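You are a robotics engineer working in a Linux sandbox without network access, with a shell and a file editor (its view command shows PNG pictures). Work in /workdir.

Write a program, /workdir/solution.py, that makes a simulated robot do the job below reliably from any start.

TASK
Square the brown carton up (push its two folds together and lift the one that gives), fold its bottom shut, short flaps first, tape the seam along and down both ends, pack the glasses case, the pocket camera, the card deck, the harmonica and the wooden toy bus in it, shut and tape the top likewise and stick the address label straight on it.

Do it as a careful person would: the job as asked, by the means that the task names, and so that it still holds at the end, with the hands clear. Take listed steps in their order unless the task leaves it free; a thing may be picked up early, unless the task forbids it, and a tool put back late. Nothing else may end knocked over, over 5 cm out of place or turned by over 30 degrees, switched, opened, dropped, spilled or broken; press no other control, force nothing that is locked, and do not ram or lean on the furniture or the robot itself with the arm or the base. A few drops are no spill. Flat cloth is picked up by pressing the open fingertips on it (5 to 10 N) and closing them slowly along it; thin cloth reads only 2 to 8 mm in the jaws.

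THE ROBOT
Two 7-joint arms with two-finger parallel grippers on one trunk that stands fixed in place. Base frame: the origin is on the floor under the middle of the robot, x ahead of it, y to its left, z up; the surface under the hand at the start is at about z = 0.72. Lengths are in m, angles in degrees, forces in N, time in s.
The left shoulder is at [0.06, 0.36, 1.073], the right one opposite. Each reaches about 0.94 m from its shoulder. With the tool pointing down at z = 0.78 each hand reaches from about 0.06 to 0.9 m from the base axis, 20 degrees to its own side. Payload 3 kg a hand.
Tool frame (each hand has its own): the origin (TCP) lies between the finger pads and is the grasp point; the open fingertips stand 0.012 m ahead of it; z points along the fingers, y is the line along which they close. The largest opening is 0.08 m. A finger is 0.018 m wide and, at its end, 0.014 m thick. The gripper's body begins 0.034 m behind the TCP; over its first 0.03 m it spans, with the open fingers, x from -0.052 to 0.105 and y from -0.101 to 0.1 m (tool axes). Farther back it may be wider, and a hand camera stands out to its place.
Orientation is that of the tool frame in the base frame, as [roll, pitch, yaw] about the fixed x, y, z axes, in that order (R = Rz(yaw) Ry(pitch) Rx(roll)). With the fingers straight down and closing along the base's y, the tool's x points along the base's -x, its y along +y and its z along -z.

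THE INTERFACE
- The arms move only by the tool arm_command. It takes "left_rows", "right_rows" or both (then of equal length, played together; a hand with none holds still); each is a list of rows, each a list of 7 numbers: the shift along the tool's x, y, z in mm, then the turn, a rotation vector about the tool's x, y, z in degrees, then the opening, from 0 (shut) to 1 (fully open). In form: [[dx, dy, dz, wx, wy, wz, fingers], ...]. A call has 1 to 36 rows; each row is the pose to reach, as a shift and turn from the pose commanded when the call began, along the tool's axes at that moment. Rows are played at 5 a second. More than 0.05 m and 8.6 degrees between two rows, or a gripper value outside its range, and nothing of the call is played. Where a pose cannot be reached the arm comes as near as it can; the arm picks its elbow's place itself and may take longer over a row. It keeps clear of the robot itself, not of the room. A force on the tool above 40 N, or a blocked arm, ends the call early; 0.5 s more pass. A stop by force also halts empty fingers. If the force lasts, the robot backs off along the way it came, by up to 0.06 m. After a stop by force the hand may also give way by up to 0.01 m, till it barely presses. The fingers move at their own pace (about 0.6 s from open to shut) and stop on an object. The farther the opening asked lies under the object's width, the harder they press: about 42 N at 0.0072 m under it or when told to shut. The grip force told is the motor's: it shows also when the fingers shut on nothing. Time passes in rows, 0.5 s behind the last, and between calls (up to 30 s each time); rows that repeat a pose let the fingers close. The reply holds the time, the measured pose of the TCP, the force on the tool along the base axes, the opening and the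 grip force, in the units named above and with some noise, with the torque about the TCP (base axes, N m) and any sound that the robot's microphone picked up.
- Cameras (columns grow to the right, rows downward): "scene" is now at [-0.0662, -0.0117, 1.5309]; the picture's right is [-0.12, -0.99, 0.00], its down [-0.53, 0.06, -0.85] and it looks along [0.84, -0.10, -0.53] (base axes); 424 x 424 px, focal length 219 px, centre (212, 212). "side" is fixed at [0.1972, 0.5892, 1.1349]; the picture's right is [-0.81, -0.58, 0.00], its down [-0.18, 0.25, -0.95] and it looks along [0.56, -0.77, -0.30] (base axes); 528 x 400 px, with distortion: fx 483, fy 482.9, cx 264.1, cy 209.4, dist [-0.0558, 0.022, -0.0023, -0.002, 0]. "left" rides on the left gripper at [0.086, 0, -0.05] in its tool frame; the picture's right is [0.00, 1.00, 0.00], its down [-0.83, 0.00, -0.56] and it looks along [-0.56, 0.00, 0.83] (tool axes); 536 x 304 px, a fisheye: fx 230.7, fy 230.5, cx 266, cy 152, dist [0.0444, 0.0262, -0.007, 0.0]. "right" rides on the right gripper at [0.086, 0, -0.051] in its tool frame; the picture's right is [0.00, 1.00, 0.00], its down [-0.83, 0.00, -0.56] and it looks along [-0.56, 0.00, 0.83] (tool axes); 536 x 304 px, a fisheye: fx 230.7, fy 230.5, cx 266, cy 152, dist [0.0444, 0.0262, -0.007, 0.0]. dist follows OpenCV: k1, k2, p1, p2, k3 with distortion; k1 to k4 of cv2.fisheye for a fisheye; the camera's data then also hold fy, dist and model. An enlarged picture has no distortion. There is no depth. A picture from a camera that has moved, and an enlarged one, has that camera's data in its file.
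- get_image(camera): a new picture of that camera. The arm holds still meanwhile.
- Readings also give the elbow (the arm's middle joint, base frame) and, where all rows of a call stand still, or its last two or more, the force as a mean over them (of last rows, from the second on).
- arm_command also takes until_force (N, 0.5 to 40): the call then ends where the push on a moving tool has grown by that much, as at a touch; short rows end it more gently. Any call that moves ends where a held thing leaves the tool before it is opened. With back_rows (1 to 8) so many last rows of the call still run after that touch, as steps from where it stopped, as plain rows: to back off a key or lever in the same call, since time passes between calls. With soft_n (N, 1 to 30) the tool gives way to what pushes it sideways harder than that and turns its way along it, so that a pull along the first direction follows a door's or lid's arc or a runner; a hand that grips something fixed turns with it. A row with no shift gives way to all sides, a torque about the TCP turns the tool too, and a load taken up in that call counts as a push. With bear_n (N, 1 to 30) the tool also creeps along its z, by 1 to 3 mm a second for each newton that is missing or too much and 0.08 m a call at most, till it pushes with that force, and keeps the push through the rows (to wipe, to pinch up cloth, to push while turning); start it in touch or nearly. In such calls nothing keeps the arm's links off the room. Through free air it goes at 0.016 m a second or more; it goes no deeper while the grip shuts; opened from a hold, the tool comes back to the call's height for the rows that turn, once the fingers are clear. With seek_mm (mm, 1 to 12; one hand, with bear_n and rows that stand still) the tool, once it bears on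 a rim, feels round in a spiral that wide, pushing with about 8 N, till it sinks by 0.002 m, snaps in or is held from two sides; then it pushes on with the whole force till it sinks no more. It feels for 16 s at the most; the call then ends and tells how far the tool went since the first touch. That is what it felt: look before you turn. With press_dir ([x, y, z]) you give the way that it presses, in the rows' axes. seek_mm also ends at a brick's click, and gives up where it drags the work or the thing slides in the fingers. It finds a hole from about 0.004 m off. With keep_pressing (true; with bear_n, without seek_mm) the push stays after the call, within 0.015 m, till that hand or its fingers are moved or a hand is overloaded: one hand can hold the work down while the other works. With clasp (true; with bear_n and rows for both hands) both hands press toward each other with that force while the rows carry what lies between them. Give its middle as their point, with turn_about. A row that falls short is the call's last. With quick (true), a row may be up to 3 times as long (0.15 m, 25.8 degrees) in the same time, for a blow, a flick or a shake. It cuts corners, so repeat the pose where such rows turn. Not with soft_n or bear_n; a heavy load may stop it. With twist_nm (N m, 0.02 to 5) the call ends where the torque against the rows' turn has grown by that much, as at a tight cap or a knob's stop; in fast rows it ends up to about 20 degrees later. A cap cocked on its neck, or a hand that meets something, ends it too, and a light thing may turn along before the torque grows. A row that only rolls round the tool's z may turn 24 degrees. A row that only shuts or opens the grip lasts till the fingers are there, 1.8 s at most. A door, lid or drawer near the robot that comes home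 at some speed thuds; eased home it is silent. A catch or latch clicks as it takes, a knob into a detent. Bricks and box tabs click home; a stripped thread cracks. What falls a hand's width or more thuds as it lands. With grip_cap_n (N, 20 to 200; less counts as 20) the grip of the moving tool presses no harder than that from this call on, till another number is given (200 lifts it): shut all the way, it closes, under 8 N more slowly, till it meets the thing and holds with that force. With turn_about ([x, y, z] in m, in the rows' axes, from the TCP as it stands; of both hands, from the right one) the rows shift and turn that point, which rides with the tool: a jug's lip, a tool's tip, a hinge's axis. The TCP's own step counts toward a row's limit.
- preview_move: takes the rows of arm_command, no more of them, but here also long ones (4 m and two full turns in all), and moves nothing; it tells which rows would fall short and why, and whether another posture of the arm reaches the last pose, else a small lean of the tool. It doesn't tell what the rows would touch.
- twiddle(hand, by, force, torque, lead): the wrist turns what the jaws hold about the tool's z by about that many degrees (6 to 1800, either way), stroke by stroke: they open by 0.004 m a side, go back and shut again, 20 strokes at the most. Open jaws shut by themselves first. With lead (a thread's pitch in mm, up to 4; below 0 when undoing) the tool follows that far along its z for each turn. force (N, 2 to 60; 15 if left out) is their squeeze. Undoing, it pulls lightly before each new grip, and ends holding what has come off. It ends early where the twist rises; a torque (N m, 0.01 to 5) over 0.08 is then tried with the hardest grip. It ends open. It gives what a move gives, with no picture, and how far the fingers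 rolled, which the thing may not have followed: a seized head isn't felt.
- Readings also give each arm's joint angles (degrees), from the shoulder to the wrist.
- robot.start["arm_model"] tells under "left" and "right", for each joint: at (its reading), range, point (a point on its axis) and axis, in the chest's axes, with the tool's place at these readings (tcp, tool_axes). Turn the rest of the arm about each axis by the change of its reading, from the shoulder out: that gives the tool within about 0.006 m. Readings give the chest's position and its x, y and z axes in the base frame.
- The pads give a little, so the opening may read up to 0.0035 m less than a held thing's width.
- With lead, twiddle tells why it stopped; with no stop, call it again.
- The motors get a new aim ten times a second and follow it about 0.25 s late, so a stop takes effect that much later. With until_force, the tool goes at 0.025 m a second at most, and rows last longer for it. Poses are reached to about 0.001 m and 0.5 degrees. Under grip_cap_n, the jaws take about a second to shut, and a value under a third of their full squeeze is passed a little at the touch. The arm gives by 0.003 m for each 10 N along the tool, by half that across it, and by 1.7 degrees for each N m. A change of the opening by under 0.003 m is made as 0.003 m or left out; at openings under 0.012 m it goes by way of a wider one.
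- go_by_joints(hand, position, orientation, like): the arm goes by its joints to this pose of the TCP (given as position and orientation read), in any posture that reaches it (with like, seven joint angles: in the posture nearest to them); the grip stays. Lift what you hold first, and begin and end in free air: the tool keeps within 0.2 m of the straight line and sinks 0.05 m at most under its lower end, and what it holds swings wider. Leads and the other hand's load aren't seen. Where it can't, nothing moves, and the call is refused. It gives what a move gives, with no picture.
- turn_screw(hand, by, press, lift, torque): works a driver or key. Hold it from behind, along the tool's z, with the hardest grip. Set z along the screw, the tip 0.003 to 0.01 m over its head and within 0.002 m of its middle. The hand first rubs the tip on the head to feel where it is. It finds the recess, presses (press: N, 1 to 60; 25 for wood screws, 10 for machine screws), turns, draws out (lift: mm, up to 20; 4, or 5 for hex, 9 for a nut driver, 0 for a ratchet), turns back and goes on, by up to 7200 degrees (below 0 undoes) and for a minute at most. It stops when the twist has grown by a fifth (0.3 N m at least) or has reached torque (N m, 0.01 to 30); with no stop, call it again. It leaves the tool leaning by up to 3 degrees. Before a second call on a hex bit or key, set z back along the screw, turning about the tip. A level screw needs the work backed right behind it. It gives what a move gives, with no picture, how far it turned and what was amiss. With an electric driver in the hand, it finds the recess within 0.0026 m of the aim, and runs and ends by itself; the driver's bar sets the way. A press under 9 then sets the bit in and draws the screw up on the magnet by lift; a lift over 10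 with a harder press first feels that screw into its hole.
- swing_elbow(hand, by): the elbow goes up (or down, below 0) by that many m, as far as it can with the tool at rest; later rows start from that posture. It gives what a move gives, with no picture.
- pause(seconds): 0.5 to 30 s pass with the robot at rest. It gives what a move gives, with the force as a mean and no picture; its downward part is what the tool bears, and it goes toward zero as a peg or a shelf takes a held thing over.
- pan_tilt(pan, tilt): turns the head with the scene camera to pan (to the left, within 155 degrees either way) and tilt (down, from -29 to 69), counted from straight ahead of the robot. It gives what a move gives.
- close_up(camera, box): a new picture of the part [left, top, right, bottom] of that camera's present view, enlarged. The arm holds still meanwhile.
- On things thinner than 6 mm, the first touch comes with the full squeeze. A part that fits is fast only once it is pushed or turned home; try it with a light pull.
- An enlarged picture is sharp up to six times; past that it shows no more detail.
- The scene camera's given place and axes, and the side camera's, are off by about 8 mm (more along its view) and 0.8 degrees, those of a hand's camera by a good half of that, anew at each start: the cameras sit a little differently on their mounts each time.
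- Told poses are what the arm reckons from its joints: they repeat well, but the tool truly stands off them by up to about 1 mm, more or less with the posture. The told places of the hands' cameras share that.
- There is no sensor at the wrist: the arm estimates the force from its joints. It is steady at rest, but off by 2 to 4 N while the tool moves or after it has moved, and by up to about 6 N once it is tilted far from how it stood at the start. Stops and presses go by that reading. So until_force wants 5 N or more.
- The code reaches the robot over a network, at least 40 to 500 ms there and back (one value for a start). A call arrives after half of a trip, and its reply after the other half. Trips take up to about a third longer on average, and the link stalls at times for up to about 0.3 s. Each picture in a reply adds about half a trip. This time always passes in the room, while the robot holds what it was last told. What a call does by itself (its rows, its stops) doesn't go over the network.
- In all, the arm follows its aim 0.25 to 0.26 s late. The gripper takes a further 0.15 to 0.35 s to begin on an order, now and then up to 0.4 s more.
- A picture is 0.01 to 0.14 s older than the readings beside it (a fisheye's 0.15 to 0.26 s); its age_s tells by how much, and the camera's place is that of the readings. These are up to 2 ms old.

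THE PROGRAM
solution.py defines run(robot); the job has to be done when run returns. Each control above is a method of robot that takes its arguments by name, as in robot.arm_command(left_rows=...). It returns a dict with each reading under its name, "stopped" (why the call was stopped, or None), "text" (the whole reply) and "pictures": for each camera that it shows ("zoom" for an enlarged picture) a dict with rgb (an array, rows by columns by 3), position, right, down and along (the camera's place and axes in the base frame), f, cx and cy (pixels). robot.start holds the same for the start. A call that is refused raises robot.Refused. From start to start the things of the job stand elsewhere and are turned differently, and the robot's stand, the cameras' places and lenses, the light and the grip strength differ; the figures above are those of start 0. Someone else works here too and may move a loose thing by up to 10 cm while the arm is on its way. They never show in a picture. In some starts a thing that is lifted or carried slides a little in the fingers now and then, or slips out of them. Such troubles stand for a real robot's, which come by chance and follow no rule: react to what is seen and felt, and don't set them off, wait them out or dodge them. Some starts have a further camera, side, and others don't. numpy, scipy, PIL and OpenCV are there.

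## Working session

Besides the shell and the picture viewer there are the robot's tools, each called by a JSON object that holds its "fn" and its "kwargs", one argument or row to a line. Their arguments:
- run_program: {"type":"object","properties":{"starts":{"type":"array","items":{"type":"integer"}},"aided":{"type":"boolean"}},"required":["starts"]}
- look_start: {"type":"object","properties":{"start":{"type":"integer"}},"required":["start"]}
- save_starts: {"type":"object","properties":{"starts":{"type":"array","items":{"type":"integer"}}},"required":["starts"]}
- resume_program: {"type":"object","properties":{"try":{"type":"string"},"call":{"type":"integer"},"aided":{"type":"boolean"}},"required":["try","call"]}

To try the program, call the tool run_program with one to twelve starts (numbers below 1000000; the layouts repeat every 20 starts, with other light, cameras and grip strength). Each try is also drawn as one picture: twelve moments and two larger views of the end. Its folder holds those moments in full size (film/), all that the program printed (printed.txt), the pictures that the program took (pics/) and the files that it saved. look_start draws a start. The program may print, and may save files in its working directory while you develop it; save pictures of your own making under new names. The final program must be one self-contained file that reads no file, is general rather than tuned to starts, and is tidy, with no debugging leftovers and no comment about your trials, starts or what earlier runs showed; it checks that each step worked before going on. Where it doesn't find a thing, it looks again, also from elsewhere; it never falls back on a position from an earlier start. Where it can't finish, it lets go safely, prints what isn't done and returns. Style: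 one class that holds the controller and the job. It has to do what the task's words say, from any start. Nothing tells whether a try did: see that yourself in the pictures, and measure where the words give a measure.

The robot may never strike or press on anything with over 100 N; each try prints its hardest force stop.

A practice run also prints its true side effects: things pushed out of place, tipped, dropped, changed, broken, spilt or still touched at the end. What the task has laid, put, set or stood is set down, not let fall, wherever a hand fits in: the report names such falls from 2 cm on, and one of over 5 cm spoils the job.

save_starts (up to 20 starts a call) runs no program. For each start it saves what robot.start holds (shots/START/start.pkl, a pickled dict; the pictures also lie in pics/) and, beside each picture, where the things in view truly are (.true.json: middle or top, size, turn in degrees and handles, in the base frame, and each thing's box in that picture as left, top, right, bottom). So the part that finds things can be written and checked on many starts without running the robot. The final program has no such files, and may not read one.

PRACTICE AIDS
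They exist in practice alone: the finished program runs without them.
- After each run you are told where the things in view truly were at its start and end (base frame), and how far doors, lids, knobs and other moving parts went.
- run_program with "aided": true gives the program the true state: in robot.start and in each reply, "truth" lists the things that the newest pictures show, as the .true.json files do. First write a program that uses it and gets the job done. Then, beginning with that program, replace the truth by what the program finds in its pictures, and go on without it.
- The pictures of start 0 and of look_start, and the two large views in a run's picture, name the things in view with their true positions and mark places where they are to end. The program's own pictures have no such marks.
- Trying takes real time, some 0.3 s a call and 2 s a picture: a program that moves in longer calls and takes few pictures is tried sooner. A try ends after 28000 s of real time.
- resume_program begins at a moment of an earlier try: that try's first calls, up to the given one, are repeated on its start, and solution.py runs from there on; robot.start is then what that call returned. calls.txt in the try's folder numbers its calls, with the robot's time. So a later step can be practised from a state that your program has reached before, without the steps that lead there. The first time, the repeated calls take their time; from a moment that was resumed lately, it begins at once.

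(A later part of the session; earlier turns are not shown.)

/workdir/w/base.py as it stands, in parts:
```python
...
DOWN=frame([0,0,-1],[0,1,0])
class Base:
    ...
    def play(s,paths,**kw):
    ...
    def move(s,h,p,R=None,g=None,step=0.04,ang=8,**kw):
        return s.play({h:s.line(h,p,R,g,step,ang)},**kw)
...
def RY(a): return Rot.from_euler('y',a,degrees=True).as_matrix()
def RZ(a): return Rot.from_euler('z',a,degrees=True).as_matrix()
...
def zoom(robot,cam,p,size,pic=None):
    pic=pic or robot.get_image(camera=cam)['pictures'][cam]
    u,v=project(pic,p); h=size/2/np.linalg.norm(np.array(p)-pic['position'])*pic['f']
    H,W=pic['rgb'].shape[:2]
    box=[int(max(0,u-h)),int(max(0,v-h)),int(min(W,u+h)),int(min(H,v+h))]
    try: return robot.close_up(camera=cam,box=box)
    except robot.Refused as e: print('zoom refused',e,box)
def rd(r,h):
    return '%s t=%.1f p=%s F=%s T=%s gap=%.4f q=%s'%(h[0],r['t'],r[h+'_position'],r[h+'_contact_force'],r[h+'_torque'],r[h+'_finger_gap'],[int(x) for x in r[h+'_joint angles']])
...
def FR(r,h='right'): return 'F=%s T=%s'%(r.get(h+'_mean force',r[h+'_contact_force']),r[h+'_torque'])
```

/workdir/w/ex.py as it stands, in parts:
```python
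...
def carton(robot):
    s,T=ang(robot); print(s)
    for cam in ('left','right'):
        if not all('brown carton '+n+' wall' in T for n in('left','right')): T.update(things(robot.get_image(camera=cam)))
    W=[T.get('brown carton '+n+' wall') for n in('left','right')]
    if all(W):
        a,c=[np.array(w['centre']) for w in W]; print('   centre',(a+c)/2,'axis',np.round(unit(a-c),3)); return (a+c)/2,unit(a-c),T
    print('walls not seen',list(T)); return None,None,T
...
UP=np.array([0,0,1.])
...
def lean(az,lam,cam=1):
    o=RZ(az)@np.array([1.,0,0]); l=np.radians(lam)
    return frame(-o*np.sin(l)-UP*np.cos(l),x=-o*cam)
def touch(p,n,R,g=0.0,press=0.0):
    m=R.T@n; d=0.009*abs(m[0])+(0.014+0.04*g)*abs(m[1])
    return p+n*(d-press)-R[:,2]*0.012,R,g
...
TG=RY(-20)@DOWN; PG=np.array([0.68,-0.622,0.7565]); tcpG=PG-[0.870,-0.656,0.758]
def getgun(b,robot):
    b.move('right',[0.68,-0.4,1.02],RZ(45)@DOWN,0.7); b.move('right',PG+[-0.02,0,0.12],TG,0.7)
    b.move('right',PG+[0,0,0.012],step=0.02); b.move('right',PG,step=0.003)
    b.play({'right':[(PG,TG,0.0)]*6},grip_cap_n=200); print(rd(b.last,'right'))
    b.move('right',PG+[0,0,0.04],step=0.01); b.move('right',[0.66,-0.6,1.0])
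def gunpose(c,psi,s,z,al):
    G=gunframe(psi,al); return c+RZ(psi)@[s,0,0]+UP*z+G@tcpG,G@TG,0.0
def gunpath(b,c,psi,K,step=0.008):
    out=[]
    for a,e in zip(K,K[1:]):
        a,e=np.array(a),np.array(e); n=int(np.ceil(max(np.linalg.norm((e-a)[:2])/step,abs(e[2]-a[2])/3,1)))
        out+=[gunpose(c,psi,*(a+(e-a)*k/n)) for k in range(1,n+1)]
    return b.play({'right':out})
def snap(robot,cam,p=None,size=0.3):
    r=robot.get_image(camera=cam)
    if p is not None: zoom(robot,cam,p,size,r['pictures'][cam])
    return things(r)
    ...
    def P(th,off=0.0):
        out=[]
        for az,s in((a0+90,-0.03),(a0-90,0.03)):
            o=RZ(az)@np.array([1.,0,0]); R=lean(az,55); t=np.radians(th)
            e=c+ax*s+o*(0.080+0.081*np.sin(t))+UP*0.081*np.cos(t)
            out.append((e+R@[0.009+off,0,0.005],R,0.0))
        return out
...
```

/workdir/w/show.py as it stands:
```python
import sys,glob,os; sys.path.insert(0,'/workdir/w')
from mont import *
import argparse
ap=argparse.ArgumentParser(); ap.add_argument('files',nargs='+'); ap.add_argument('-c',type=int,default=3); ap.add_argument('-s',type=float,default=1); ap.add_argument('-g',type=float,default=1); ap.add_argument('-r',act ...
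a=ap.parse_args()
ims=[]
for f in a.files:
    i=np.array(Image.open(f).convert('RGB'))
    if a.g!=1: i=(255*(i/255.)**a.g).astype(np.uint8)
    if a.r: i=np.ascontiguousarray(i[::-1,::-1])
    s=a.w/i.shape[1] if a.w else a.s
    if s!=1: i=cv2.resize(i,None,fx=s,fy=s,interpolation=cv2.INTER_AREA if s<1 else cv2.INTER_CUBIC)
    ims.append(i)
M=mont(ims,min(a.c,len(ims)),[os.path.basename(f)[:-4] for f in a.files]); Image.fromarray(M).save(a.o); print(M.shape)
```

{"fn": "resume_program", "kwargs": {
  "try": "056_start1",
  "call": 335,
  "aided": true
}}

```text
start 1: the program ran to its end; ended at 655 s after 30 calls; force stops 0; side effects: parcel back top is still touched; parcel front top is still touched; picture: runs/057_start1/film.png
truly, at the start (base frame, m): brown carton middle [0.705, -0.11, 0.731], turned -90.0 degrees; glasses case middle [0.87, 0.12, 0.746], turned -90.0 degrees; brown carton inside top [0.66, -0.11, 0.812], turned -90.0 degrees; pocket camera middle [0.77, 0.195, 0.743], turned -90.0 degrees; card deck middle [0.77, 0.074, 0.738], turned -90.0 degrees; harmonica middle [0.66, 0.12, 0.739], turned -90.0 degrees; wooden toy bus middle [0.695, -0.465, 0.746], turned -90.0 degrees; address label middle [0.825, -0.475, 0.804], turned -90.0 degrees; brown carton back bottom flap middle [0.614, -0.27, 0.74], turned to 0.0 degrees (shut 90.0, open 0.0); brown carton front bottom flap middle [0.614, -0.11, 0.731], turned to 0.0 degrees (shut 90.0, open 0.0); brown carton left bottom flap middle [0.618, -0.08, 0.737], turned to 0.0 degrees (shut 90.0, open 0.0); brown carton back wall middle [0.705, -0.27, 0.74], turned to 178.0 degrees (shut 90.0, open 0.0); brown carton left wall middle [0.705, -0.08, 0.737], turned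 to 2.0 degrees (shut 90.0, open 0.0); green work board middle [0.735, -0.21, 0.724], turned -90.0 degrees; brown carton back top flap middle [0.796, -0.27, 0.74], turned to 0.0 degrees (shut 90.0, open 0.0); brown carton left top flap middle [0.792, -0.08, 0.737], turned to 0.0 degrees (shut 90.0, open 0.0)
truly, at the end (base frame, m): brown carton middle [0.679, -0.258, 0.781], turned 163.0 degrees; glasses case middle [0.783, -0.199, 0.753], turned 72.0 degrees; harmonica middle [0.702, -0.178, 0.795], turned 74.0 degrees; address label middle [0.825, -0.475, 0.804], turned -90.0 degrees; brown carton front top flap middle [0.69, -0.219, 0.833], turned to 89.1 degrees (shut 90.0, open 0.0); brown carton right top flap middle [0.635, -0.16, 0.828], turned to 89.7 degrees (shut 90.0, open 0.0); brown carton back top flap middle [0.715, -0.14, 0.833], turned to 88.6 degrees (shut 90.0, open 0.0); brown carton right wall middle [0.596, -0.148, 0.781], turned to 90.6 degrees (shut 90.0, open 0.0); brown carton back wall middle [0.727, -0.101, 0.781], turned to 89.4 degrees (shut 90.0, open 0.0); brown carton left top flap middle [0.771, -0.199, 0.828], turned to 89.6 degrees (shut 90.0, open 0.0); brown carton front bottom flap middle [0.69, -0.219, 0.731], turned to 90.0 degrees (shut 90.0, open 0.0); green work board middle [0.735, -0.21, 0.724], turned -90.0 degrees; brown carton left bottom flap middle [0.771, -0.199, 0.734], turned to 89.7 degrees (shut 90.0, open 0.0); brown carton left wall middle [0.81, -0.211, 0.781], turned to 90.6 degrees (shut 90.0, open 0.0); label feeder middle [0.851, -0.476, 0.766], turned -90.0 degrees; red tape gun middle [0.73, -0.603, 0.758], turned 0.0 degrees
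truly, parts that move: brown carton back bottom flap turns from 90 (shut) to 0 (open) degrees: 0 at the start, 0 to 0 on the way, 0 at the end; brown carton front bottom flap turns from 90 (shut) to 0 (open) degrees: 0 at the start, 0 to 90 on the way, 90 at the end; brown carton left bottom flap turns from 90 (shut) to 0 (open) degrees: 0 at the start, 0 to 89.7 on the way, 89.7 at the end; brown carton back wall turns from 90 (shut) to 0 (open) degrees: 178 at the start, 88 to 178 on the way, 89.4 at the end; brown carton left wall turns from 90 (shut) to 0 (open) degrees: 2 at the start, 2 to 92 on the way, 90.6 at the end; brown carton back top flap turns from 90 (shut) to 0 (open) degrees: 0 at the start, -36.1 to 88.6 on the way, 88.6 at the end; brown carton left top flap turns from 90 (shut) to 0 (open) degrees: 0 at the start, 0 to 89.6 on the way, 89.6 at the end; brown carton right top flap turns from 90 (shut) to 0 (open) degrees: 85.8 at the start, 85.6 to 89.7 on the way, 89.7 at the end
batofl=-36.1 bawa=88 frbofl=90 frtofl=-21.1 lebofl=89.7 letofl=81.5 lewa=92 ritofl=85.6 riwa=92 | [0.673, -0.246, 0.781] yaw 161.0 tilt 90
   centre [ 0.703 -0.17   0.781] axis [ 0.944 -0.33   0.   ]
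18 FL=[-0.6, 5.6, 0.6] FR=[0.5, -6.0, -0.1] batofl=10 frtofl=26.3 letofl=81.8 ritofl=86.5 74, -0.255, 0.781] yaw 161.0 tilt 89
24 FL=[0.8, 11.5, 0.4] FR=[-0.6, -13.2, 1.3] batofl=11.5 frtofl=28.9 letofl=82.2 ritofl=86.7 75, -0.257, 0.781] yaw 162.0 tilt 90
30 FL=[2.1, 17.4, 1.4] FR=[-3.9, -18.1, 1.5] batofl=14 frtofl=31.7 letofl=83 ritofl=86.9 77, -0.259, 0.781] yaw 163.0 tilt 90
36 FL=[0.0, 19.3, 4.3] FR=[-4.3, -21.3, 3.5] batofl=19.3 frtofl=36.1 letofl=84.1 ritofl=87 78, -0.259, 0.781] yaw 163.0 tilt 90
42 FL=[2.1, 5.0, 1.0] FR=[0.3, -8.4, 1.1] batofl=34.9 frtofl=47.4 letofl=86.5 ritofl=87.5 79, -0.257, 0.781] yaw 163.0 tilt 90
48 FL=[0.5, 6.3, 1.8] FR=[1.9, -8.4, 1.6] batofl=39.6 frtofl=53.2 letofl=87 ritofl=87.9 79, -0.257, 0.781] yaw 163.0 tilt 90
54 FL=[2.7, 6.0, 3.0] FR=[-0.4, -5.2, 4.4] batofl=45.2 frtofl=58.2 letofl=87.4 ritofl=88.2 79, -0.257, 0.781] yaw 163.0 tilt 90
60 FL=[3.5, 5.5, 3.4] FR=[3.7, -0.8, 6.9] batofl=52.5 frtofl=63.2 letofl=87.8 ritofl=88.4 79, -0.257, 0.781] yaw 163.0 tilt 90
66 FL=[2.9, 4.7, 5.2] FR=[1.5, 0.9, 6.5] batofl=58.9 frtofl=69 letofl=88.2 ritofl=88.7 79, -0.257, 0.781] yaw 163.0 tilt 90
72 FL=[2.2, 5.0, 5.3] FR=[2.0, 2.0, 6.9] batofl=66.3 frtofl=74 letofl=88.6 ritofl=88.9 79, -0.257, 0.781] yaw 163.0 tilt 90
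78 FL=[1.8, 4.3, 6.2] FR=[3.8, 0.3, 7.1] batofl=73 frtofl=78.8 letofl=88.9 ritofl=89.2 79, -0.257, 0.781] yaw 163.0 tilt 90
84 FL=[2.0, 2.7, 6.4] FR=[2.2, 2.4, 6.2] batofl=80.2 frtofl=84.7 letofl=89.3 ritofl=89.5 79, -0.258, 0.781] yaw 163.0 tilt 90
90 FL=[1.7, 4.1, 5.7] FR=[1.6, 0.2, 5.7] batofl=88.6 frtofl=89.1 letofl=89.6 ritofl=89.7 79, -0.258, 0.781] yaw 163.0 tilt 90
```

```bash
cd /workdir
tail -1 runs/056_start1/calls.txt
cat >> w/ex.py <<'EOF'
def tape(b,robot,top):
    c,n,T=carton(robot); c[2]=top; psi=np.degrees(np.arctan2(n[1],n[0]))%180
    ax=RZ(psi-180)@np.array([1.,0,0]); lat=np.cross(UP,ax)
    getgun(b,robot)
    b.move('right',*gunpose(c+[0,-0.15,0],psi,-0.13,0.08,-25)); b.move('right',*gunpose(c,psi,-0.14,0.03,0))
    def go(*K,step=0.006):
        gunpath(b,c,psi,[go.k,*K],step); go.k=K[-1]; print(K[-1],FR(b.last),b.last['right_finger_gap'])
    go.k=(-0.14,0.03,0)
    go((-0.133,-0.05,10),step=0.015); print(rd(b.last,'right'))
    go((-0.121,-0.05,10),step=0.003); go((-0.121,-0.005,10)); go((-0.119,0.004,10),(-0.114,0.009,5),(-0.105,0.0095,0)); go((-0.01,0.0095,-10))
    b.move('left',b.P['left']+UP*0.025); RL=lean(psi-180+95,50)
    b.move('left',*touch(c+lat*0.055+UP*0.02,UP,RL,0.9)); r=b.move('left',*touch(c+lat*0.055,UP,RL,0.9,0.005),step=0.005); print(FR(r,'left'))
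    go((0.03,0.009,-15),(0.07,0.009,-20)); go((0.108,0.008,-35),(0.113,0.008,-55)); go((0.122,0.007,-62),(0.128,0,-66),(0.128,-0.008,-68),(0.119,-0.010,-68))
    go((0.119,-0.05,-68)); print(rd(b.last,'right'))
    go((0.135,-0.05,-68)); go((0.135,0.03,-55),(0.13,0.09,-35),step=0.02)
    b.move('right',*gunpose(c+[0,-0.15,0],psi,0.08,0.09,-35))
    b.move('left',b.P['left']+[0,0.03,0.05]); b.move('left',[0.55,0.25,1.05],DOWN)
    b.move('right',[0.66,-0.6,1.0],TG); snap(robot,'scene',c+[0,0,-0.03],0.3); carton(robot)
    b.move('right',PG+[0,0,0.03],step=0.02); r=b.move('right',PG+[0,0,0.001],step=0.004)
    b.play({'right':[(b.P['right'],TG,0.7)]*4}); b.move('right',PG+[-0.02,0,0.12]); b.move('right',[0.6,-0.4,1.05],DOWN)
EOF
cat w/base.py w/ex.py > solution.py; cat >> solution.py <<'EOF'
def run(robot):
    b=Base(robot); b.g['right']=0; b.P['left'][2]-=0.003; b.P['left'][2]+=0.003
    b.move('left',b.P['left']-UP*0.002)
    tape(b,robot,0.8338)
    b.move('right',[0.66,-0.475,0.90],RY(-50)@RZ(90)@DOWN,0.3)
    T=snap(robot,'right',[0.80,-0.475,0.80],0.16); print(T.get('address label'))
    snap(robot,'scene',[0.82,-0.475,0.80],0.2)
EOF
```

```text
358 657.8 s get_image
```

{"fn": "resume_program", "kwargs": {
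  "try": "056_start1",
  "call": 358,
  "aided": true
}}

```text
start 1: the program ran to its end; ended at 740 s after 44 calls; force stops 0; side effects: none; picture: runs/058_start1/film.png
truly, at the start (base frame, m): brown carton middle [0.705, -0.11, 0.731], turned -90.0 degrees; glasses case middle [0.87, 0.12, 0.746], turned -90.0 degrees; brown carton inside top [0.66, -0.11, 0.812], turned -90.0 degrees; pocket camera middle [0.77, 0.195, 0.743], turned -90.0 degrees; card deck middle [0.77, 0.074, 0.738], turned -90.0 degrees; harmonica middle [0.66, 0.12, 0.739], turned -90.0 degrees; wooden toy bus middle [0.695, -0.465, 0.746], turned -90.0 degrees; address label middle [0.825, -0.475, 0.804], turned -90.0 degrees; brown carton back bottom flap middle [0.614, -0.27, 0.74], turned to 0.0 degrees (shut 90.0, open 0.0); brown carton front bottom flap middle [0.614, -0.11, 0.731], turned to 0.0 degrees (shut 90.0, open 0.0); brown carton left bottom flap middle [0.618, -0.08, 0.737], turned to 0.0 degrees (shut 90.0, open 0.0); brown carton back wall middle [0.705, -0.27, 0.74], turned to 178.0 degrees (shut 90.0, open 0.0); brown carton left wall middle [0.705, -0.08, 0.737], turned to 2.0 degrees (shut 90.0, open 0.0); green work board middle [0.735, -0.21, 0.724], turned -90.0 degrees; brown carton back top flap middle [0.796, -0.27, 0.74], turned to 0.0 degrees (shut 90.0, open 0.0); brown carton left top flap middle [0.792, -0.08, 0.737], turned to 0.0 degrees (shut 90.0, open 0.0)
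truly, at the end (base frame, m): brown carton middle [0.68, -0.253, 0.781], turned 164.0 degrees; address label middle [0.825, -0.476, 0.804], turned -90.0 degrees; red tape gun middle [0.731, -0.606, 0.758], turned 0.0 degrees; label feeder middle [0.851, -0.476, 0.766], turned -90.0 degrees; brown carton front top flap middle [0.692, -0.214, 0.832], turned to 90.3 degrees (shut 90.0, open 0.0); brown carton left top flap middle [0.772, -0.194, 0.828], turned to 90.0 degrees (shut 90.0, open 0.0); brown carton front bottom flap middle [0.692, -0.214, 0.731], turned to 90.0 degrees (shut 90.0, open 0.0); green work board middle [0.735, -0.21, 0.724], turned -90.0 degrees; brown carton right top flap middle [0.635, -0.156, 0.828], turned to 90.0 degrees (shut 90.0, open 0.0); brown carton left wall middle [0.811, -0.206, 0.781], turned to 90.4 degrees (shut 90.0, open 0.0); brown carton back top flap middle [0.715, -0.136, 0.832], turned to 90.3 degrees (shut 90.0, open 0.0); brown carton right wall middle [0.596, -0.144, 0.781], turned to 90.4 degrees (shut 90.0, open 0.0); brown carton back wall middle [0.727, -0.096, 0.781], turned to 89.6 degrees (shut 90.0, open 0.0); small soap dish middle [0.785, 0.43, 0.732], turned -90.0 degrees
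truly, parts that move: brown carton back bottom flap turns from 90 (shut) to 0 (open) degrees: 0 at the start, 0 to 0 on the way, 0 at the end; brown carton front bottom flap turns from 90 (shut) to 0 (open) degrees: 0 at the start, 0 to 90 on the way, 90 at the end; brown carton left bottom flap turns from 90 (shut) to 0 (open) degrees: 0 at the start, 0 to 0 on the way, 0 at the end; brown carton back wall turns from 90 (shut) to 0 (open) degrees: 178 at the start, 88 to 178 on the way, 89.6 at the end; brown carton left wall turns from 90 (shut) to 0 (open) degrees: 2 at the start, 2 to 92 on the way, 90.4 at the end; brown carton back top flap turns from 90 (shut) to 0 (open) degrees: 0 at the start, -36.1 to 90.3 on the way, 90.3 at the end; brown carton left top flap turns from 90 (shut) to 0 (open) degrees: 0 at the start, 0 to 90 on the way, 90 at the end; brown carton front top flap turns from 90 (shut) to 0 (open) degrees: -21.1 at the start, -21.1 to 90.3 on the way, 90.3 at the end
batofl=90.3 bawa=89.6 frtofl=90.3 letofl=90 lewa=90.4 ribofl=89.7 ritofl=90 riwa=90.4 | [0.68, -0.253, 0.781] yaw 164.0 tilt 90
   centre [ 0.7035 -0.1745  0.781 ] axis [ 0.962 -0.273  0.   ]
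r t=669.4 p=[0.6801, -0.6217, 0.7573] F=[2.2, -1.9, 1.2] T=[0.07, 0.24, 0.01] gap=0.0218 q=[-21, 45, 0, 106, 35, 11, -54]
(-0.133, -0.05, 10) F=[2.1, -0.8, -4.6] T=[0.08, 0.23, 0.33] 0.0218
r t=681.5 p=[0.8953, -0.2285, 0.9664] F=[2.1, -0.8, -4.6] T=[0.08, 0.23, 0.33] gap=0.0218 q=[-3, 68, 2, 41, 72, 73, 84]
(-0.121, -0.05, 10) F=[6.5, -2.5, -5.1] T=[0.05, -0.26, 0.4] 0.0218
(-0.121, -0.005, 10) F=[4.8, -2.3, -5.6] T=[0.08, -0.39, 0.17] 0.0218
NOTE heard: rip
(-0.105, 0.0095, 0) F=[5.0, -1.5, 2.4] T=[0.27, 0.3, 0.44] 0.0218
NOTE heard: rip, rip, rip
(-0.01, 0.0095, -10) F=[4.5, -0.5, 7.1] T=[0.02, 0.34, 0.45] 0.0218
F=[-1.3, -0.7, 23.8] T=[0.24, -0.03, -0.1]
NOTE heard: rip, rip
(0.07, 0.009, -20) F=[4.2, -1.9, 6.4] T=[0.01, -0.26, 0.36] 0.0218
NOTE heard: rip
(0.113, 0.008, -55) F=[2.4, -0.9, 3.1] T=[-0.23, -0.46, 0.2] 0.0218
NOTE heard: rip
(0.119, -0.01, -68) F=[-5.1, 3.5, -3.4] T=[0.16, 1.21, 0.13] 0.0222
NOTE heard: rip, snap, rip
(0.119, -0.05, -68) F=[-3.3, 1.9, -2.6] T=[0.19, 0.97, 0.28] 0.0222
r t=707.4 p=[0.4296, -0.0953, 0.8851] F=[-3.3, 1.9, -2.6] T=[0.19, 0.97, 0.28] gap=0.0222 q=[6, 11, 15, 160, 145, 73, -65]
(0.135, -0.05, -68) F=[3.9, -1.4, -4.5] T=[0.27, 0.28, 0.31] 0.0222
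NOTE heard: snap
(0.13, 0.09, -35) F=[1.9, 0.0, -5.1] T=[0.02, 0.37, 0.13] 0.0222
frtofl=90.3 | [0.68, -0.253, 0.781] yaw 164.0 tilt 90
walls not seen ['brown carton', 'glasses case', 'pocket camera', 'harmonica', 'wooden toy bus', 'address label', 'red tape gun', 'label feeder', 'brown carton front top flap', 'small soap dish']
{'name': 'address label', 'centre': [0.825, -0.476, 0.804], 'size': [0.076, 0.114, 0.0], 'yaw': -90.0, 'tilt': 0, 'foot_top_z': [0.803, 0.805]}
```

```bash
cd /workdir; ls runs/058_start1/pics | grep png; python w/show.py $(ls runs/058_start1/pics/*zoom*.png) $(ls runs/058_start1/pics/*right.png | tail -1) -c 2 -w 560
```

```text
415_scene.png
417_scene.png
446_scene.png
447_zoom.png
448_scene.png
449_left.png
450_right.png
457_right.png
458_zoom.png
459_scene.png
460_zoom.png
(1120, 1120, 3)
```

View /workdir/w/v.png

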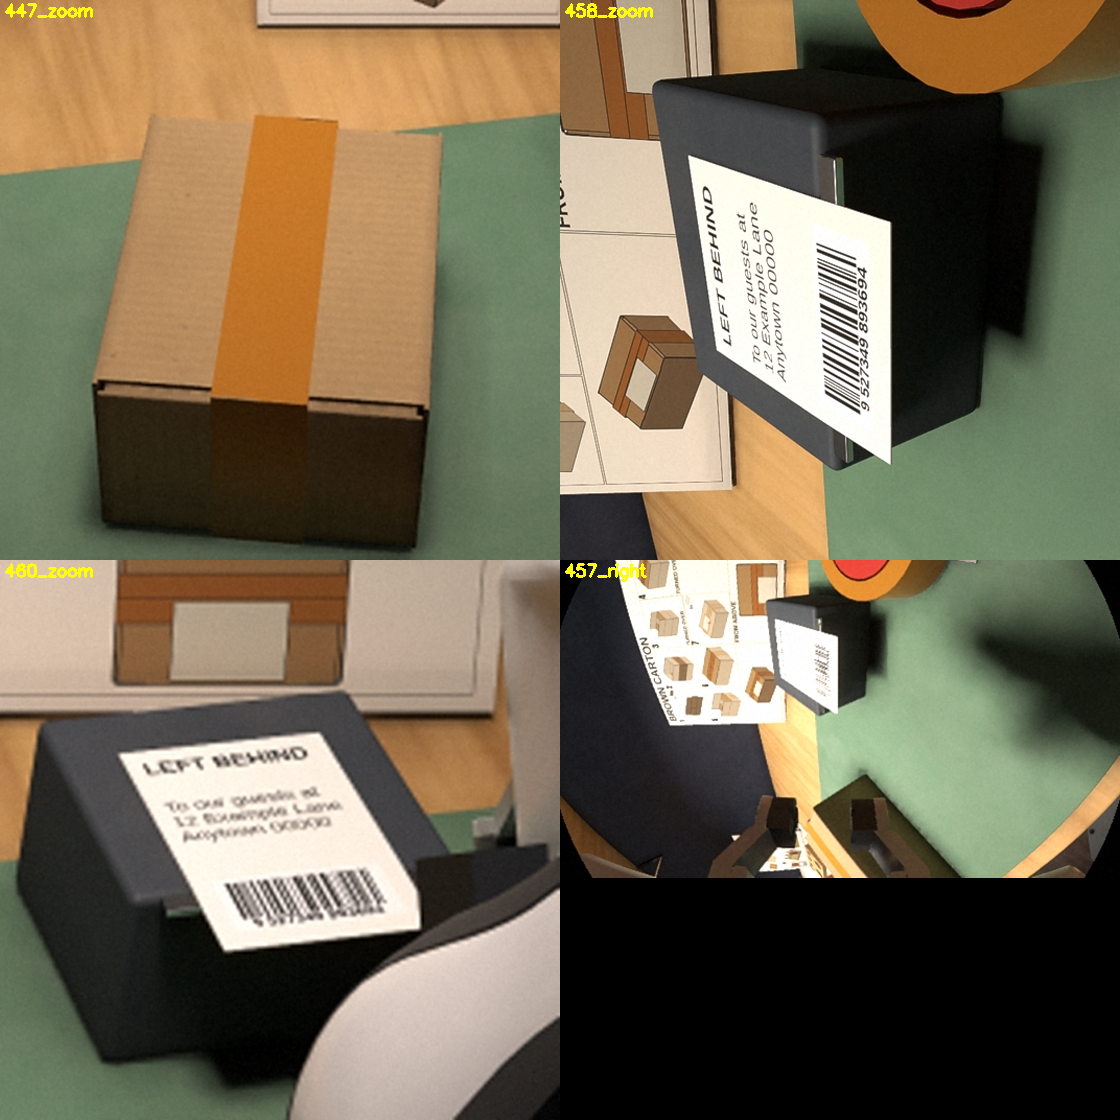

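```bash
cd /workdir; python - <<'EOF'
import cv2,numpy as np
im=cv2.imread('runs/058_start1/pics/447_zoom.png'); H,W=im.shape[:2]; print(H,W)
c=im[int(H*.62):,int(W*.15):int(W*.8)]
c=(np.clip((c/255.)*2.6,0,1)**0.6*255).astype(np.uint8)
cv2.imwrite('w/v.png',cv2.resize(c,None,fx=900/c.shape[1],fy=900/c.shape[1],interpolation=cv2.INTER_CUBIC))
EOF
grep -n "heard" runs/044_start1/printed.txt; grep -A1 -n "0.119" runs/044_start1/printed.txt | cut -c1-120
```

```text
424 424
14:NOTE heard: rip
16:NOTE heard: rip
18:NOTE heard: rip
20:NOTE heard: rip, rip, rip
26:NOTE heard: rip
28:NOTE heard: rip
30:NOTE heard: rip
33:NOTE heard: rip
35:NOTE heard: rip
37:NOTE heard: rip
42:NOTE heard: snap
34:(0.119, -0.01, -68) F=[-2.4, 1.8, -4.1] T=[0.2, 0.85, 0.11] 0.0218
35-NOTE heard: rip
36:(0.119, -0.03, -68) F=[-0.3, 1.9, -2.9] T=[0.07, 0.74, 0.37] 0.0218
37-NOTE heard: rip
38:(0.119, -0.05, -68) F=[-1.2, 2.4, -3.4] T=[0.14, 0.82, 0.24] 0.0218
39-r t=202.6 p=[0.4262, -0.0886, 0.9667] F=[-1.2, 2.4, -3.4] T=[0.14, 0.82, 0.24] gap=0.0218 q=[12, -7, 14, 164, 148, 62
```

View /workdir/w/v.png

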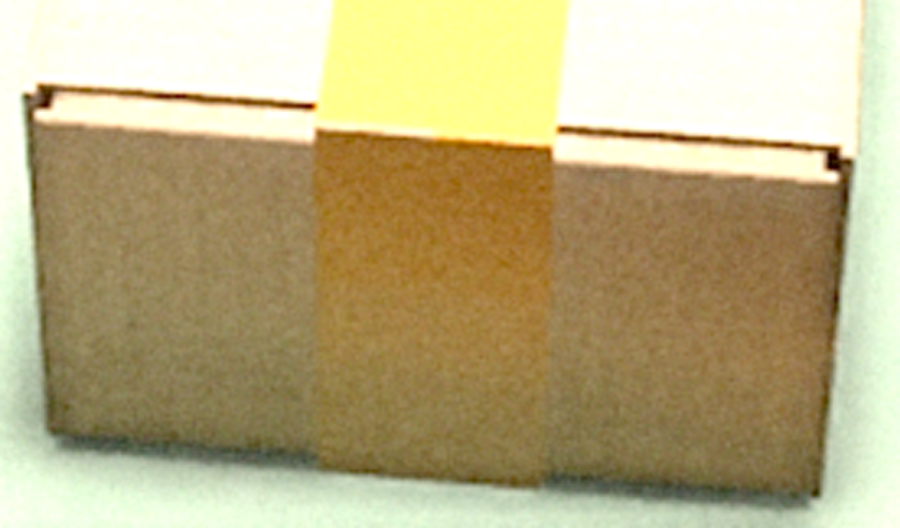

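```bash
cd /workdir
sed -n 359,402p runs/058_start1/calls.txt | tr '\n' ';'
```

```text
359 658.7 s arm_command;360 658.8 s get_image;361 661.3 s arm_command;362 663.5 s arm_command;363 665.3 s arm_command;364 667.0 s arm_command;365 669.4 s arm_command;366 671.0 s arm_command;367 673.5 s arm_command;368 677.9 s arm_command;369 679.7 s arm_command;370 681.5 s arm_command;371 683.3 s arm_command;372 685.5 s arm_command;373 687.4 s arm_command;374 691.2 s arm_command;375 692.7 s arm_command;376 694.3 s arm_command;377 696.1 s arm_command;378 699.5 s arm_command;379 703.0 s arm_command;380 705.4 s arm_command;381 707.4 s arm_command;382 708.6 s arm_command;383 711.8 s arm_command;384 714.2 s arm_command;385 715.3 s arm_command;386 718.4 s arm_command;387 722.5 s arm_command;388 722.6 s get_image;389 722.8 s close_up;390 723.0 s get_image;391 723.1 s get_image;392 723.3 s get_image;393 726.1 s arm_command;394 728.3 s arm_command;395 730.1 s arm_command;396 731.5 s arm_command;397 734.5 s arm_command;398 739.0 s arm_command;399 739.2 s get_image;400 739.3 s close_up;401 739.5 s get_image;402 739.6 s close_up;
```

```bash
cd /workdir; cat w/base.py w/ex.py > solution.py; cat >> solution.py <<'EOF'
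def run(robot):
    b=Base(robot); b.g['right']=0; c=np.array([0.7035,-0.1745,0.8338]); psi=164.2
    def go(*K,step=0.006):
        gunpath(b,c,psi,[go.k,*K],step); go.k=K[-1]; print(K[-1],FR(b.last),b.last['right_finger_gap'])
    go.k=(0.113,0.008,-55); print(np.round(gunpose(c,psi,*go.k)[0]-b.P['right'],4))
    go((0.122,0.007,-62)); go((0.128,0,-66)); go((0.130,-0.010,-68))
    for s in (0.128,0.126,0.124,0.122,0.120,0.119): go((s,-0.010,-68))
    for z in np.arange(-0.015,-0.066,-0.005): go((0.119,round(z,3),-68))
    go((0.135,-0.065,-68)); go((0.135,0.03,-55),step=0.02);go((0.13,0.09,-35),step=0.02)
    b.move('right',*gunpose(c+[0,-0.15,0],psi,0.08,0.09,-35)); b.move('left',b.P['left']+[0,0.03,0.05]); b.move('left',[0.55,0.25,1.05],DOWN)
    b.move('right',[0.66,-0.6,1.0],TG); snap(robot,'scene',c+[-0.11,0.03,-0.05],0.16)
EOF
```

```text
(no output)
```

{"fn": "resume_program", "kwargs": {
  "try": "058_start1",
  "call": 379,
  "aided": true
}}

```text
start 1: the program ran to its end; ended at 735 s after 29 calls; force stops 0; side effects: parcel gun is still touched; picture: runs/059_start1/film.png
truly, at the start (base frame, m): brown carton middle [0.705, -0.11, 0.731], turned -90.0 degrees; glasses case middle [0.87, 0.12, 0.746], turned -90.0 degrees; brown carton inside top [0.66, -0.11, 0.812], turned -90.0 degrees; pocket camera middle [0.77, 0.195, 0.743], turned -90.0 degrees; card deck middle [0.77, 0.074, 0.738], turned -90.0 degrees; harmonica middle [0.66, 0.12, 0.739], turned -90.0 degrees; wooden toy bus middle [0.695, -0.465, 0.746], turned -90.0 degrees; address label middle [0.825, -0.475, 0.804], turned -90.0 degrees; brown carton back bottom flap middle [0.614, -0.27, 0.74], turned to 0.0 degrees (shut 90.0, open 0.0); brown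 carton front bottom flap middle [0.614, -0.11, 0.731], turned to 0.0 degrees (shut 90.0, open 0.0); brown carton left bottom flap middle [0.618, -0.08, 0.737], turned to 0.0 degrees (shut 90.0, open 0.0); brown carton back wall middle [0.705, -0.27, 0.74], turned to 178.0 degrees (shut 90.0, open 0.0); brown carton left wall middle [0.705, -0.08, 0.737], turned to 2.0 degrees (shut 90.0, open 0.0); green work board middle [0.735, -0.21, 0.724], turned -90.0 degrees; brown carton back top flap middle [0.796, -0.27, 0.74], turned to 0.0 degrees (shut 90.0, open 0.0); brown carton left top flap middle [0.792, -0.08, 0.737], turned to 0.0 degrees (shut 90.0, open 0.0)
truly, at the end (base frame, m): brown carton middle [0.681, -0.254, 0.781], turned 164.0 degrees; glasses case middle [0.784, -0.194, 0.753], turned 73.0 degrees; harmonica middle [0.703, -0.174, 0.795], turned 75.0 degrees; address label middle [0.825, -0.476, 0.804], turned -90.0 degrees; red tape gun middle [0.71, -0.584, 0.991], turned -1.0 degrees; label feeder middle [0.851, -0.476, 0.766], turned -90.0 degrees; brown carton front top flap middle [0.692, -0.214, 0.832], turned to 90.2 degrees (shut 90.0, open 0.0); small soap dish middle [0.785, 0.43, 0.732], turned -90.0 degrees
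truly, parts that move: brown carton back bottom flap turns from 90 (shut) to 0 (open) degrees: 0 at the start, 0 to 90 on the way, 90 at the end; brown carton front bottom flap turns from 90 (shut) to 0 (open) degrees: 0 at the start, 0 to 90 on the way, 90 at the end; brown carton left bottom flap turns from 90 (shut) to 0 (open) degrees: 0 at the start, 0 to 0 on the way, 0 at the end; brown carton back wall turns from 90 (shut) to 0 (open) degrees: 178 at the start, 89.6 to 178 on the way, 89.6 at the end; brown carton left wall turns from 90 (shut) to 0 (open) degrees: 2 at the start, 2 to 2 on the way, 2 at the end; brown carton back top flap turns from 90 (shut) to 0 (open) degrees: 0 at the start, 0 to 90.3 on the way, 90.3 at the end; brown carton left top flap turns from 90 (shut) to 0 (open) degrees: 0 at the start, 0 to 90 on the way, 90 at the end; brown carton right top flap turns from 90 (shut) to 0 (open) degrees: 90 at the start, 90 to 90 on the way, 90 at the end
[ 0.0003 -0.0001 -0.0007]
(0.122, 0.007, -62) F=[2.4, -0.1, -4.4] T=[0.1, 0.31, 0.3] 0.0218
(0.128, 0, -66) F=[4.2, -0.2, -3.5] T=[0.12, 0.54, 0.43] 0.0218
(0.13, -0.01, -68) F=[2.8, 0.4, -3.3] T=[0.11, 0.45, 0.42] 0.0218
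(0.128, -0.01, -68) F=[2.7, 0.4, -3.7] T=[0.05, 0.46, 0.28] 0.0218
(0.126, -0.01, -68) F=[2.1, -0.1, -4.2] T=[0.07, 0.39, 0.24] 0.0218
(0.124, -0.01, -68) F=[0.1, 1.1, -4.2] T=[0.03, 0.77, 0.21] 0.0218
NOTE heard: rip
(0.122, -0.01, -68) F=[-1.9, 1.2, -4.1] T=[0.1, 0.89, 0.13] 0.0218
(0.12, -0.01, -68) F=[-3.8, 2.5, -3.3] T=[0.1, 1.02, 0.03] 0.0222
(0.119, -0.01, -68) F=[-5.5, 2.1, -3.6] T=[0.21, 1.07, 0.04] 0.0222
NOTE heard: rip
(0.119, np.float64(-0.015), -68) F=[-3.3, 1.2, -3.3] T=[0.19, 0.96, 0.23] 0.0222
(0.119, np.float64(-0.02), -68) F=[-2.0, 2.5, -3.4] T=[0.29, 1.08, 0.38] 0.0222
(0.119, np.float64(-0.025), -68) F=[-2.7, 2.5, -3.3] T=[0.23, 0.99, 0.28] 0.0222
(0.119, np.float64(-0.03), -68) F=[-2.9, 1.1, -3.2] T=[0.23, 0.91, 0.31] 0.0222
NOTE heard: rip
(0.119, np.float64(-0.035), -68) F=[-1.6, 1.5, -2.4] T=[0.09, 0.94, 0.41] 0.0222
(0.119, np.float64(-0.04), -68) F=[-2.1, 1.0, -2.7] T=[0.13, 0.87, 0.3] 0.0222
NOTE heard: snap, rip
(0.119, np.float64(-0.045), -68) F=[-2.6, 0.6, -2.9] T=[-0.04, 1.01, 0.28] 0.0222
(0.119, np.float64(-0.05), -68) F=[-2.1, 2.0, -2.7] T=[0.27, 1.07, 0.29] 0.0222
(0.119, np.float64(-0.055), -68) F=[-2.8, 1.3, -3.4] T=[0.31, 1.04, 0.37] 0.0222
NOTE heard: rip
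(0.119, np.float64(-0.06), -68) F=[-2.2, 2.1, -1.5] T=[-0.02, 1.15, 0.35] 0.0222
(0.119, np.float64(-0.065), -68) F=[-3.3, 2.2, -1.6] T=[0.07, 1.01, 0.2] 0.0222
(0.135, -0.065, -68) F=[4.1, -0.9, -5.3] T=[0.32, 0.24, 0.31] 0.0222
NOTE heard: snap
(0.135, 0.03, -55) F=[2.3, -0.2, -5.9] T=[0.2, 0.26, 0.04] 0.0222
(0.13, 0.09, -35) F=[3.2, 0.6, -5.6] T=[0.04, 0.32, 0.17] 0.0222
```

```bash
cd /workdir; sed -n 9,22p runs/044_start1/printed.txt | cut -c1-110; python - <<'EOF'
import cv2,numpy as np,glob
f=sorted(glob.glob('runs/059_start1/pics/*zoom.png'))[-1]
im=cv2.imread(f)
c=(np.clip((im/255.)*2.6,0,1)**0.6*255).astype(np.uint8)
cv2.imwrite('w/v.png',cv2.resize(c,None,fx=1.6,fy=1.6,interpolation=cv2.INTER_CUBIC))
EOF
```

```text
babofl=90.3 bawa=87.8 frbofl=90.3 lebofl=90 letofl=-0.2 lewa=92.2 ribofl=90 riwa=92.2 | [0.679, -0.249, 0.86] 
   centre [ 0.6985 -0.1695  0.86  ] axis [-0.96   0.281  0.   ]
r t=163.7 p=[0.6795, -0.6201, 0.7562] F=[-1.8, -1.3, 4.0] T=[-0.33, 0.31, 0.19] gap=0.0218 q=[-17, 45, -3, 105
(-0.133, -0.05, 10) F=[3.3, 0.2, -4.5] T=[0.08, 0.21, 0.37] 0.0218
r t=175.0 p=[0.8906, -0.2217, 1.0433] F=[3.3, 0.2, -4.5] T=[0.08, 0.21, 0.37] gap=0.0218 q=[-1, 60, -1, 45, 74
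NOTE heard: rip
(-0.121, -0.05, 10) F=[8.6, -2.2, -5.6] T=[0.23, -0.57, 0.62] 0.0218
NOTE heard: rip
(-0.121, -0.005, 10) F=[5.8, -1.9, -6.6] T=[0.13, -0.52, 0.21] 0.0218
NOTE heard: rip
(-0.105, 0.0095, 0) F=[5.6, 0.1, 2.7] T=[0.32, 0.09, 0.35] 0.0218
NOTE heard: rip, rip, rip
(-0.01, 0.0095, -10) F=[5.4, -0.6, 4.2] T=[0.29, 0.13, 0.46] 0.0218
babofl=90.3 bawa=87.8 frbofl=90.3 lebofl=90.2 letofl=-0.2 lewa=92.2 ribofl=90.2 | [0.679, -0.249, 0.86] yaw -1
```

View /workdir/w/v.png

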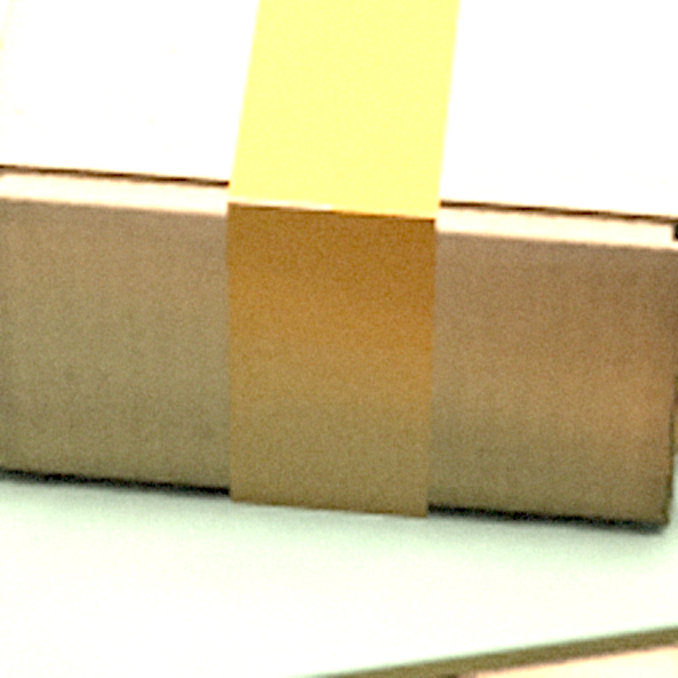

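```bash
cd /workdir; cat w/base.py w/ex.py > solution.py; cat >> solution.py <<'EOF'
def run(robot):
    b=Base(robot)
    b.move('right',[0.66,-0.45,0.98],RZ(90)@DOWN,1.0); b.move('right',[0.80,-0.30,0.95],RZ(165)@DOWN); b.move('right',[0.84,-0.27,0.87])
    snap(robot,'right',[0.812,-0.205,0.78],0.2)
    b.move('right',[0.80,-0.30,0.95]); b.move('right',[0.80,-0.36,0.98],RZ(80)@DOWN); b.move('right',[0.88,-0.36,0.93],RY(-25)@DOWN)
    snap(robot,'right',[1.06,-0.36,0.72],0.34)
EOF
```

```text
(no output)
```

{"fn": "resume_program", "kwargs": {
  "try": "058_start1",
  "call": 402,
  "aided": true
}}

```text
start 1: the program ran to its end; ended at 754 s after 10 calls; force stops 0; side effects: none; picture: runs/060_start1/film.png
truly, at the start (base frame, m): brown carton middle [0.705, -0.11, 0.731], turned -90.0 degrees; glasses case middle [0.87, 0.12, 0.746], turned -90.0 degrees; brown carton inside top [0.66, -0.11, 0.812], turned -90.0 degrees; pocket camera middle [0.77, 0.195, 0.743], turned -90.0 degrees; card deck middle [0.77, 0.074, 0.738], turned -90.0 degrees; harmonica middle [0.66, 0.12, 0.739], turned -90.0 degrees; wooden toy bus middle [0.695, -0.465, 0.746], turned -90.0 degrees; address label middle [0.825, -0.475, 0.804], turned -90.0 degrees; brown carton back bottom flap middle [0.614, -0.27, 0.74], turned to 0.0 degrees (shut 90.0, open 0.0); brown carton front bottom flap middle [0.614, -0.11, 0.731], turned to 0.0 degrees (shut 90.0, open 0.0); brown carton left bottom flap middle [0.618, -0.08, 0.737], turned to 0.0 degrees (shut 90.0, open 0.0); brown carton back wall middle [0.705, -0.27, 0.74], turned to 178.0 degrees (shut 90.0, open 0.0); brown carton left wall middle [0.705, -0.08, 0.737], turned to 2.0 degrees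 (shut 90.0, open 0.0); green work board middle [0.735, -0.21, 0.724], turned -90.0 degrees; brown carton back top flap middle [0.796, -0.27, 0.74], turned to 0.0 degrees (shut 90.0, open 0.0); brown carton left top flap middle [0.792, -0.08, 0.737], turned to 0.0 degrees (shut 90.0, open 0.0)
truly, at the end (base frame, m): brown carton middle [0.68, -0.253, 0.781], turned 164.0 degrees; address label middle [0.825, -0.476, 0.804], turned -90.0 degrees; label feeder middle [0.851, -0.476, 0.766], turned -90.0 degrees; brown carton left top flap middle [0.772, -0.194, 0.828], turned to 90.0 degrees (shut 90.0, open 0.0); brown carton left wall middle [0.811, -0.206, 0.781], turned to 90.4 degrees (shut 90.0, open 0.0); brown carton front top flap middle [0.692, -0.214, 0.832], turned to 90.3 degrees (shut 90.0, open 0.0); carton leaflet middle [1.121, -0.454, 0.853], turned -100.0 degrees; green work board middle [0.735, -0.21, 0.724], turned -90.0 degrees; brown carton back top flap middle [0.715, -0.136, 0.832], turned to 90.3 degrees (shut 90.0, open 0.0); red tape gun middle [0.731, -0.606, 0.758], turned 0.0 degrees; brown carton right top flap middle [0.635, -0.156, 0.828], turned to 90.0 degrees (shut 90.0, open 0.0); brown carton back wall middle [0.727, -0.096, 0.781], turned to 89.6 degrees (shut 90.0, open 0.0); brown carton right wall middle [0.596, -0.144, 0.781], turned to 90.4 degrees (shut 90.0, open 0.0); small soap dish middle [0.785, 0.43, 0.732], turned -90.0 degrees
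truly, parts that move: brown carton back bottom flap turns from 90 (shut) to 0 (open) degrees: 0 at the start, 0 to 0 on the way, 0 at the end; brown carton front bottom flap turns from 90 (shut) to 0 (open) degrees: 0 at the start, 0 to 0 on the way, 0 at the end; brown carton left bottom flap turns from 90 (shut) to 0 (open) degrees: 0 at the start, 0 to 89.7 on the way, 89.7 at the end; brown carton back wall turns from 90 (shut) to 0 (open) degrees: 178 at the start, 89.6 to 178 on the way, 89.6 at the end; brown carton left wall turns from 90 (shut) to 0 (open) degrees: 2 at the start, 2 to 90.4 on the way, 90.4 at the end; brown carton back top flap turns from 90 (shut) to 0 (open) degrees: 0 at the start, 0 to 90.3 on the way, 90.3 at the end; brown carton left top flap turns from 90 (shut) to 0 (open) degrees: 0 at the start, 0 to 90 on the way, 90 at the end; brown carton right top flap turns from 90 (shut) to 0 (open) degrees: 90 at the start, 90 to 90 on the way, 90 at the end
```

```bash
cd /workdir; python w/show.py $(ls runs/060_start1/pics/*zoom*.png) -c 2 -w 620 -g 0.6
```

```text
(1240, 1240, 3)
```

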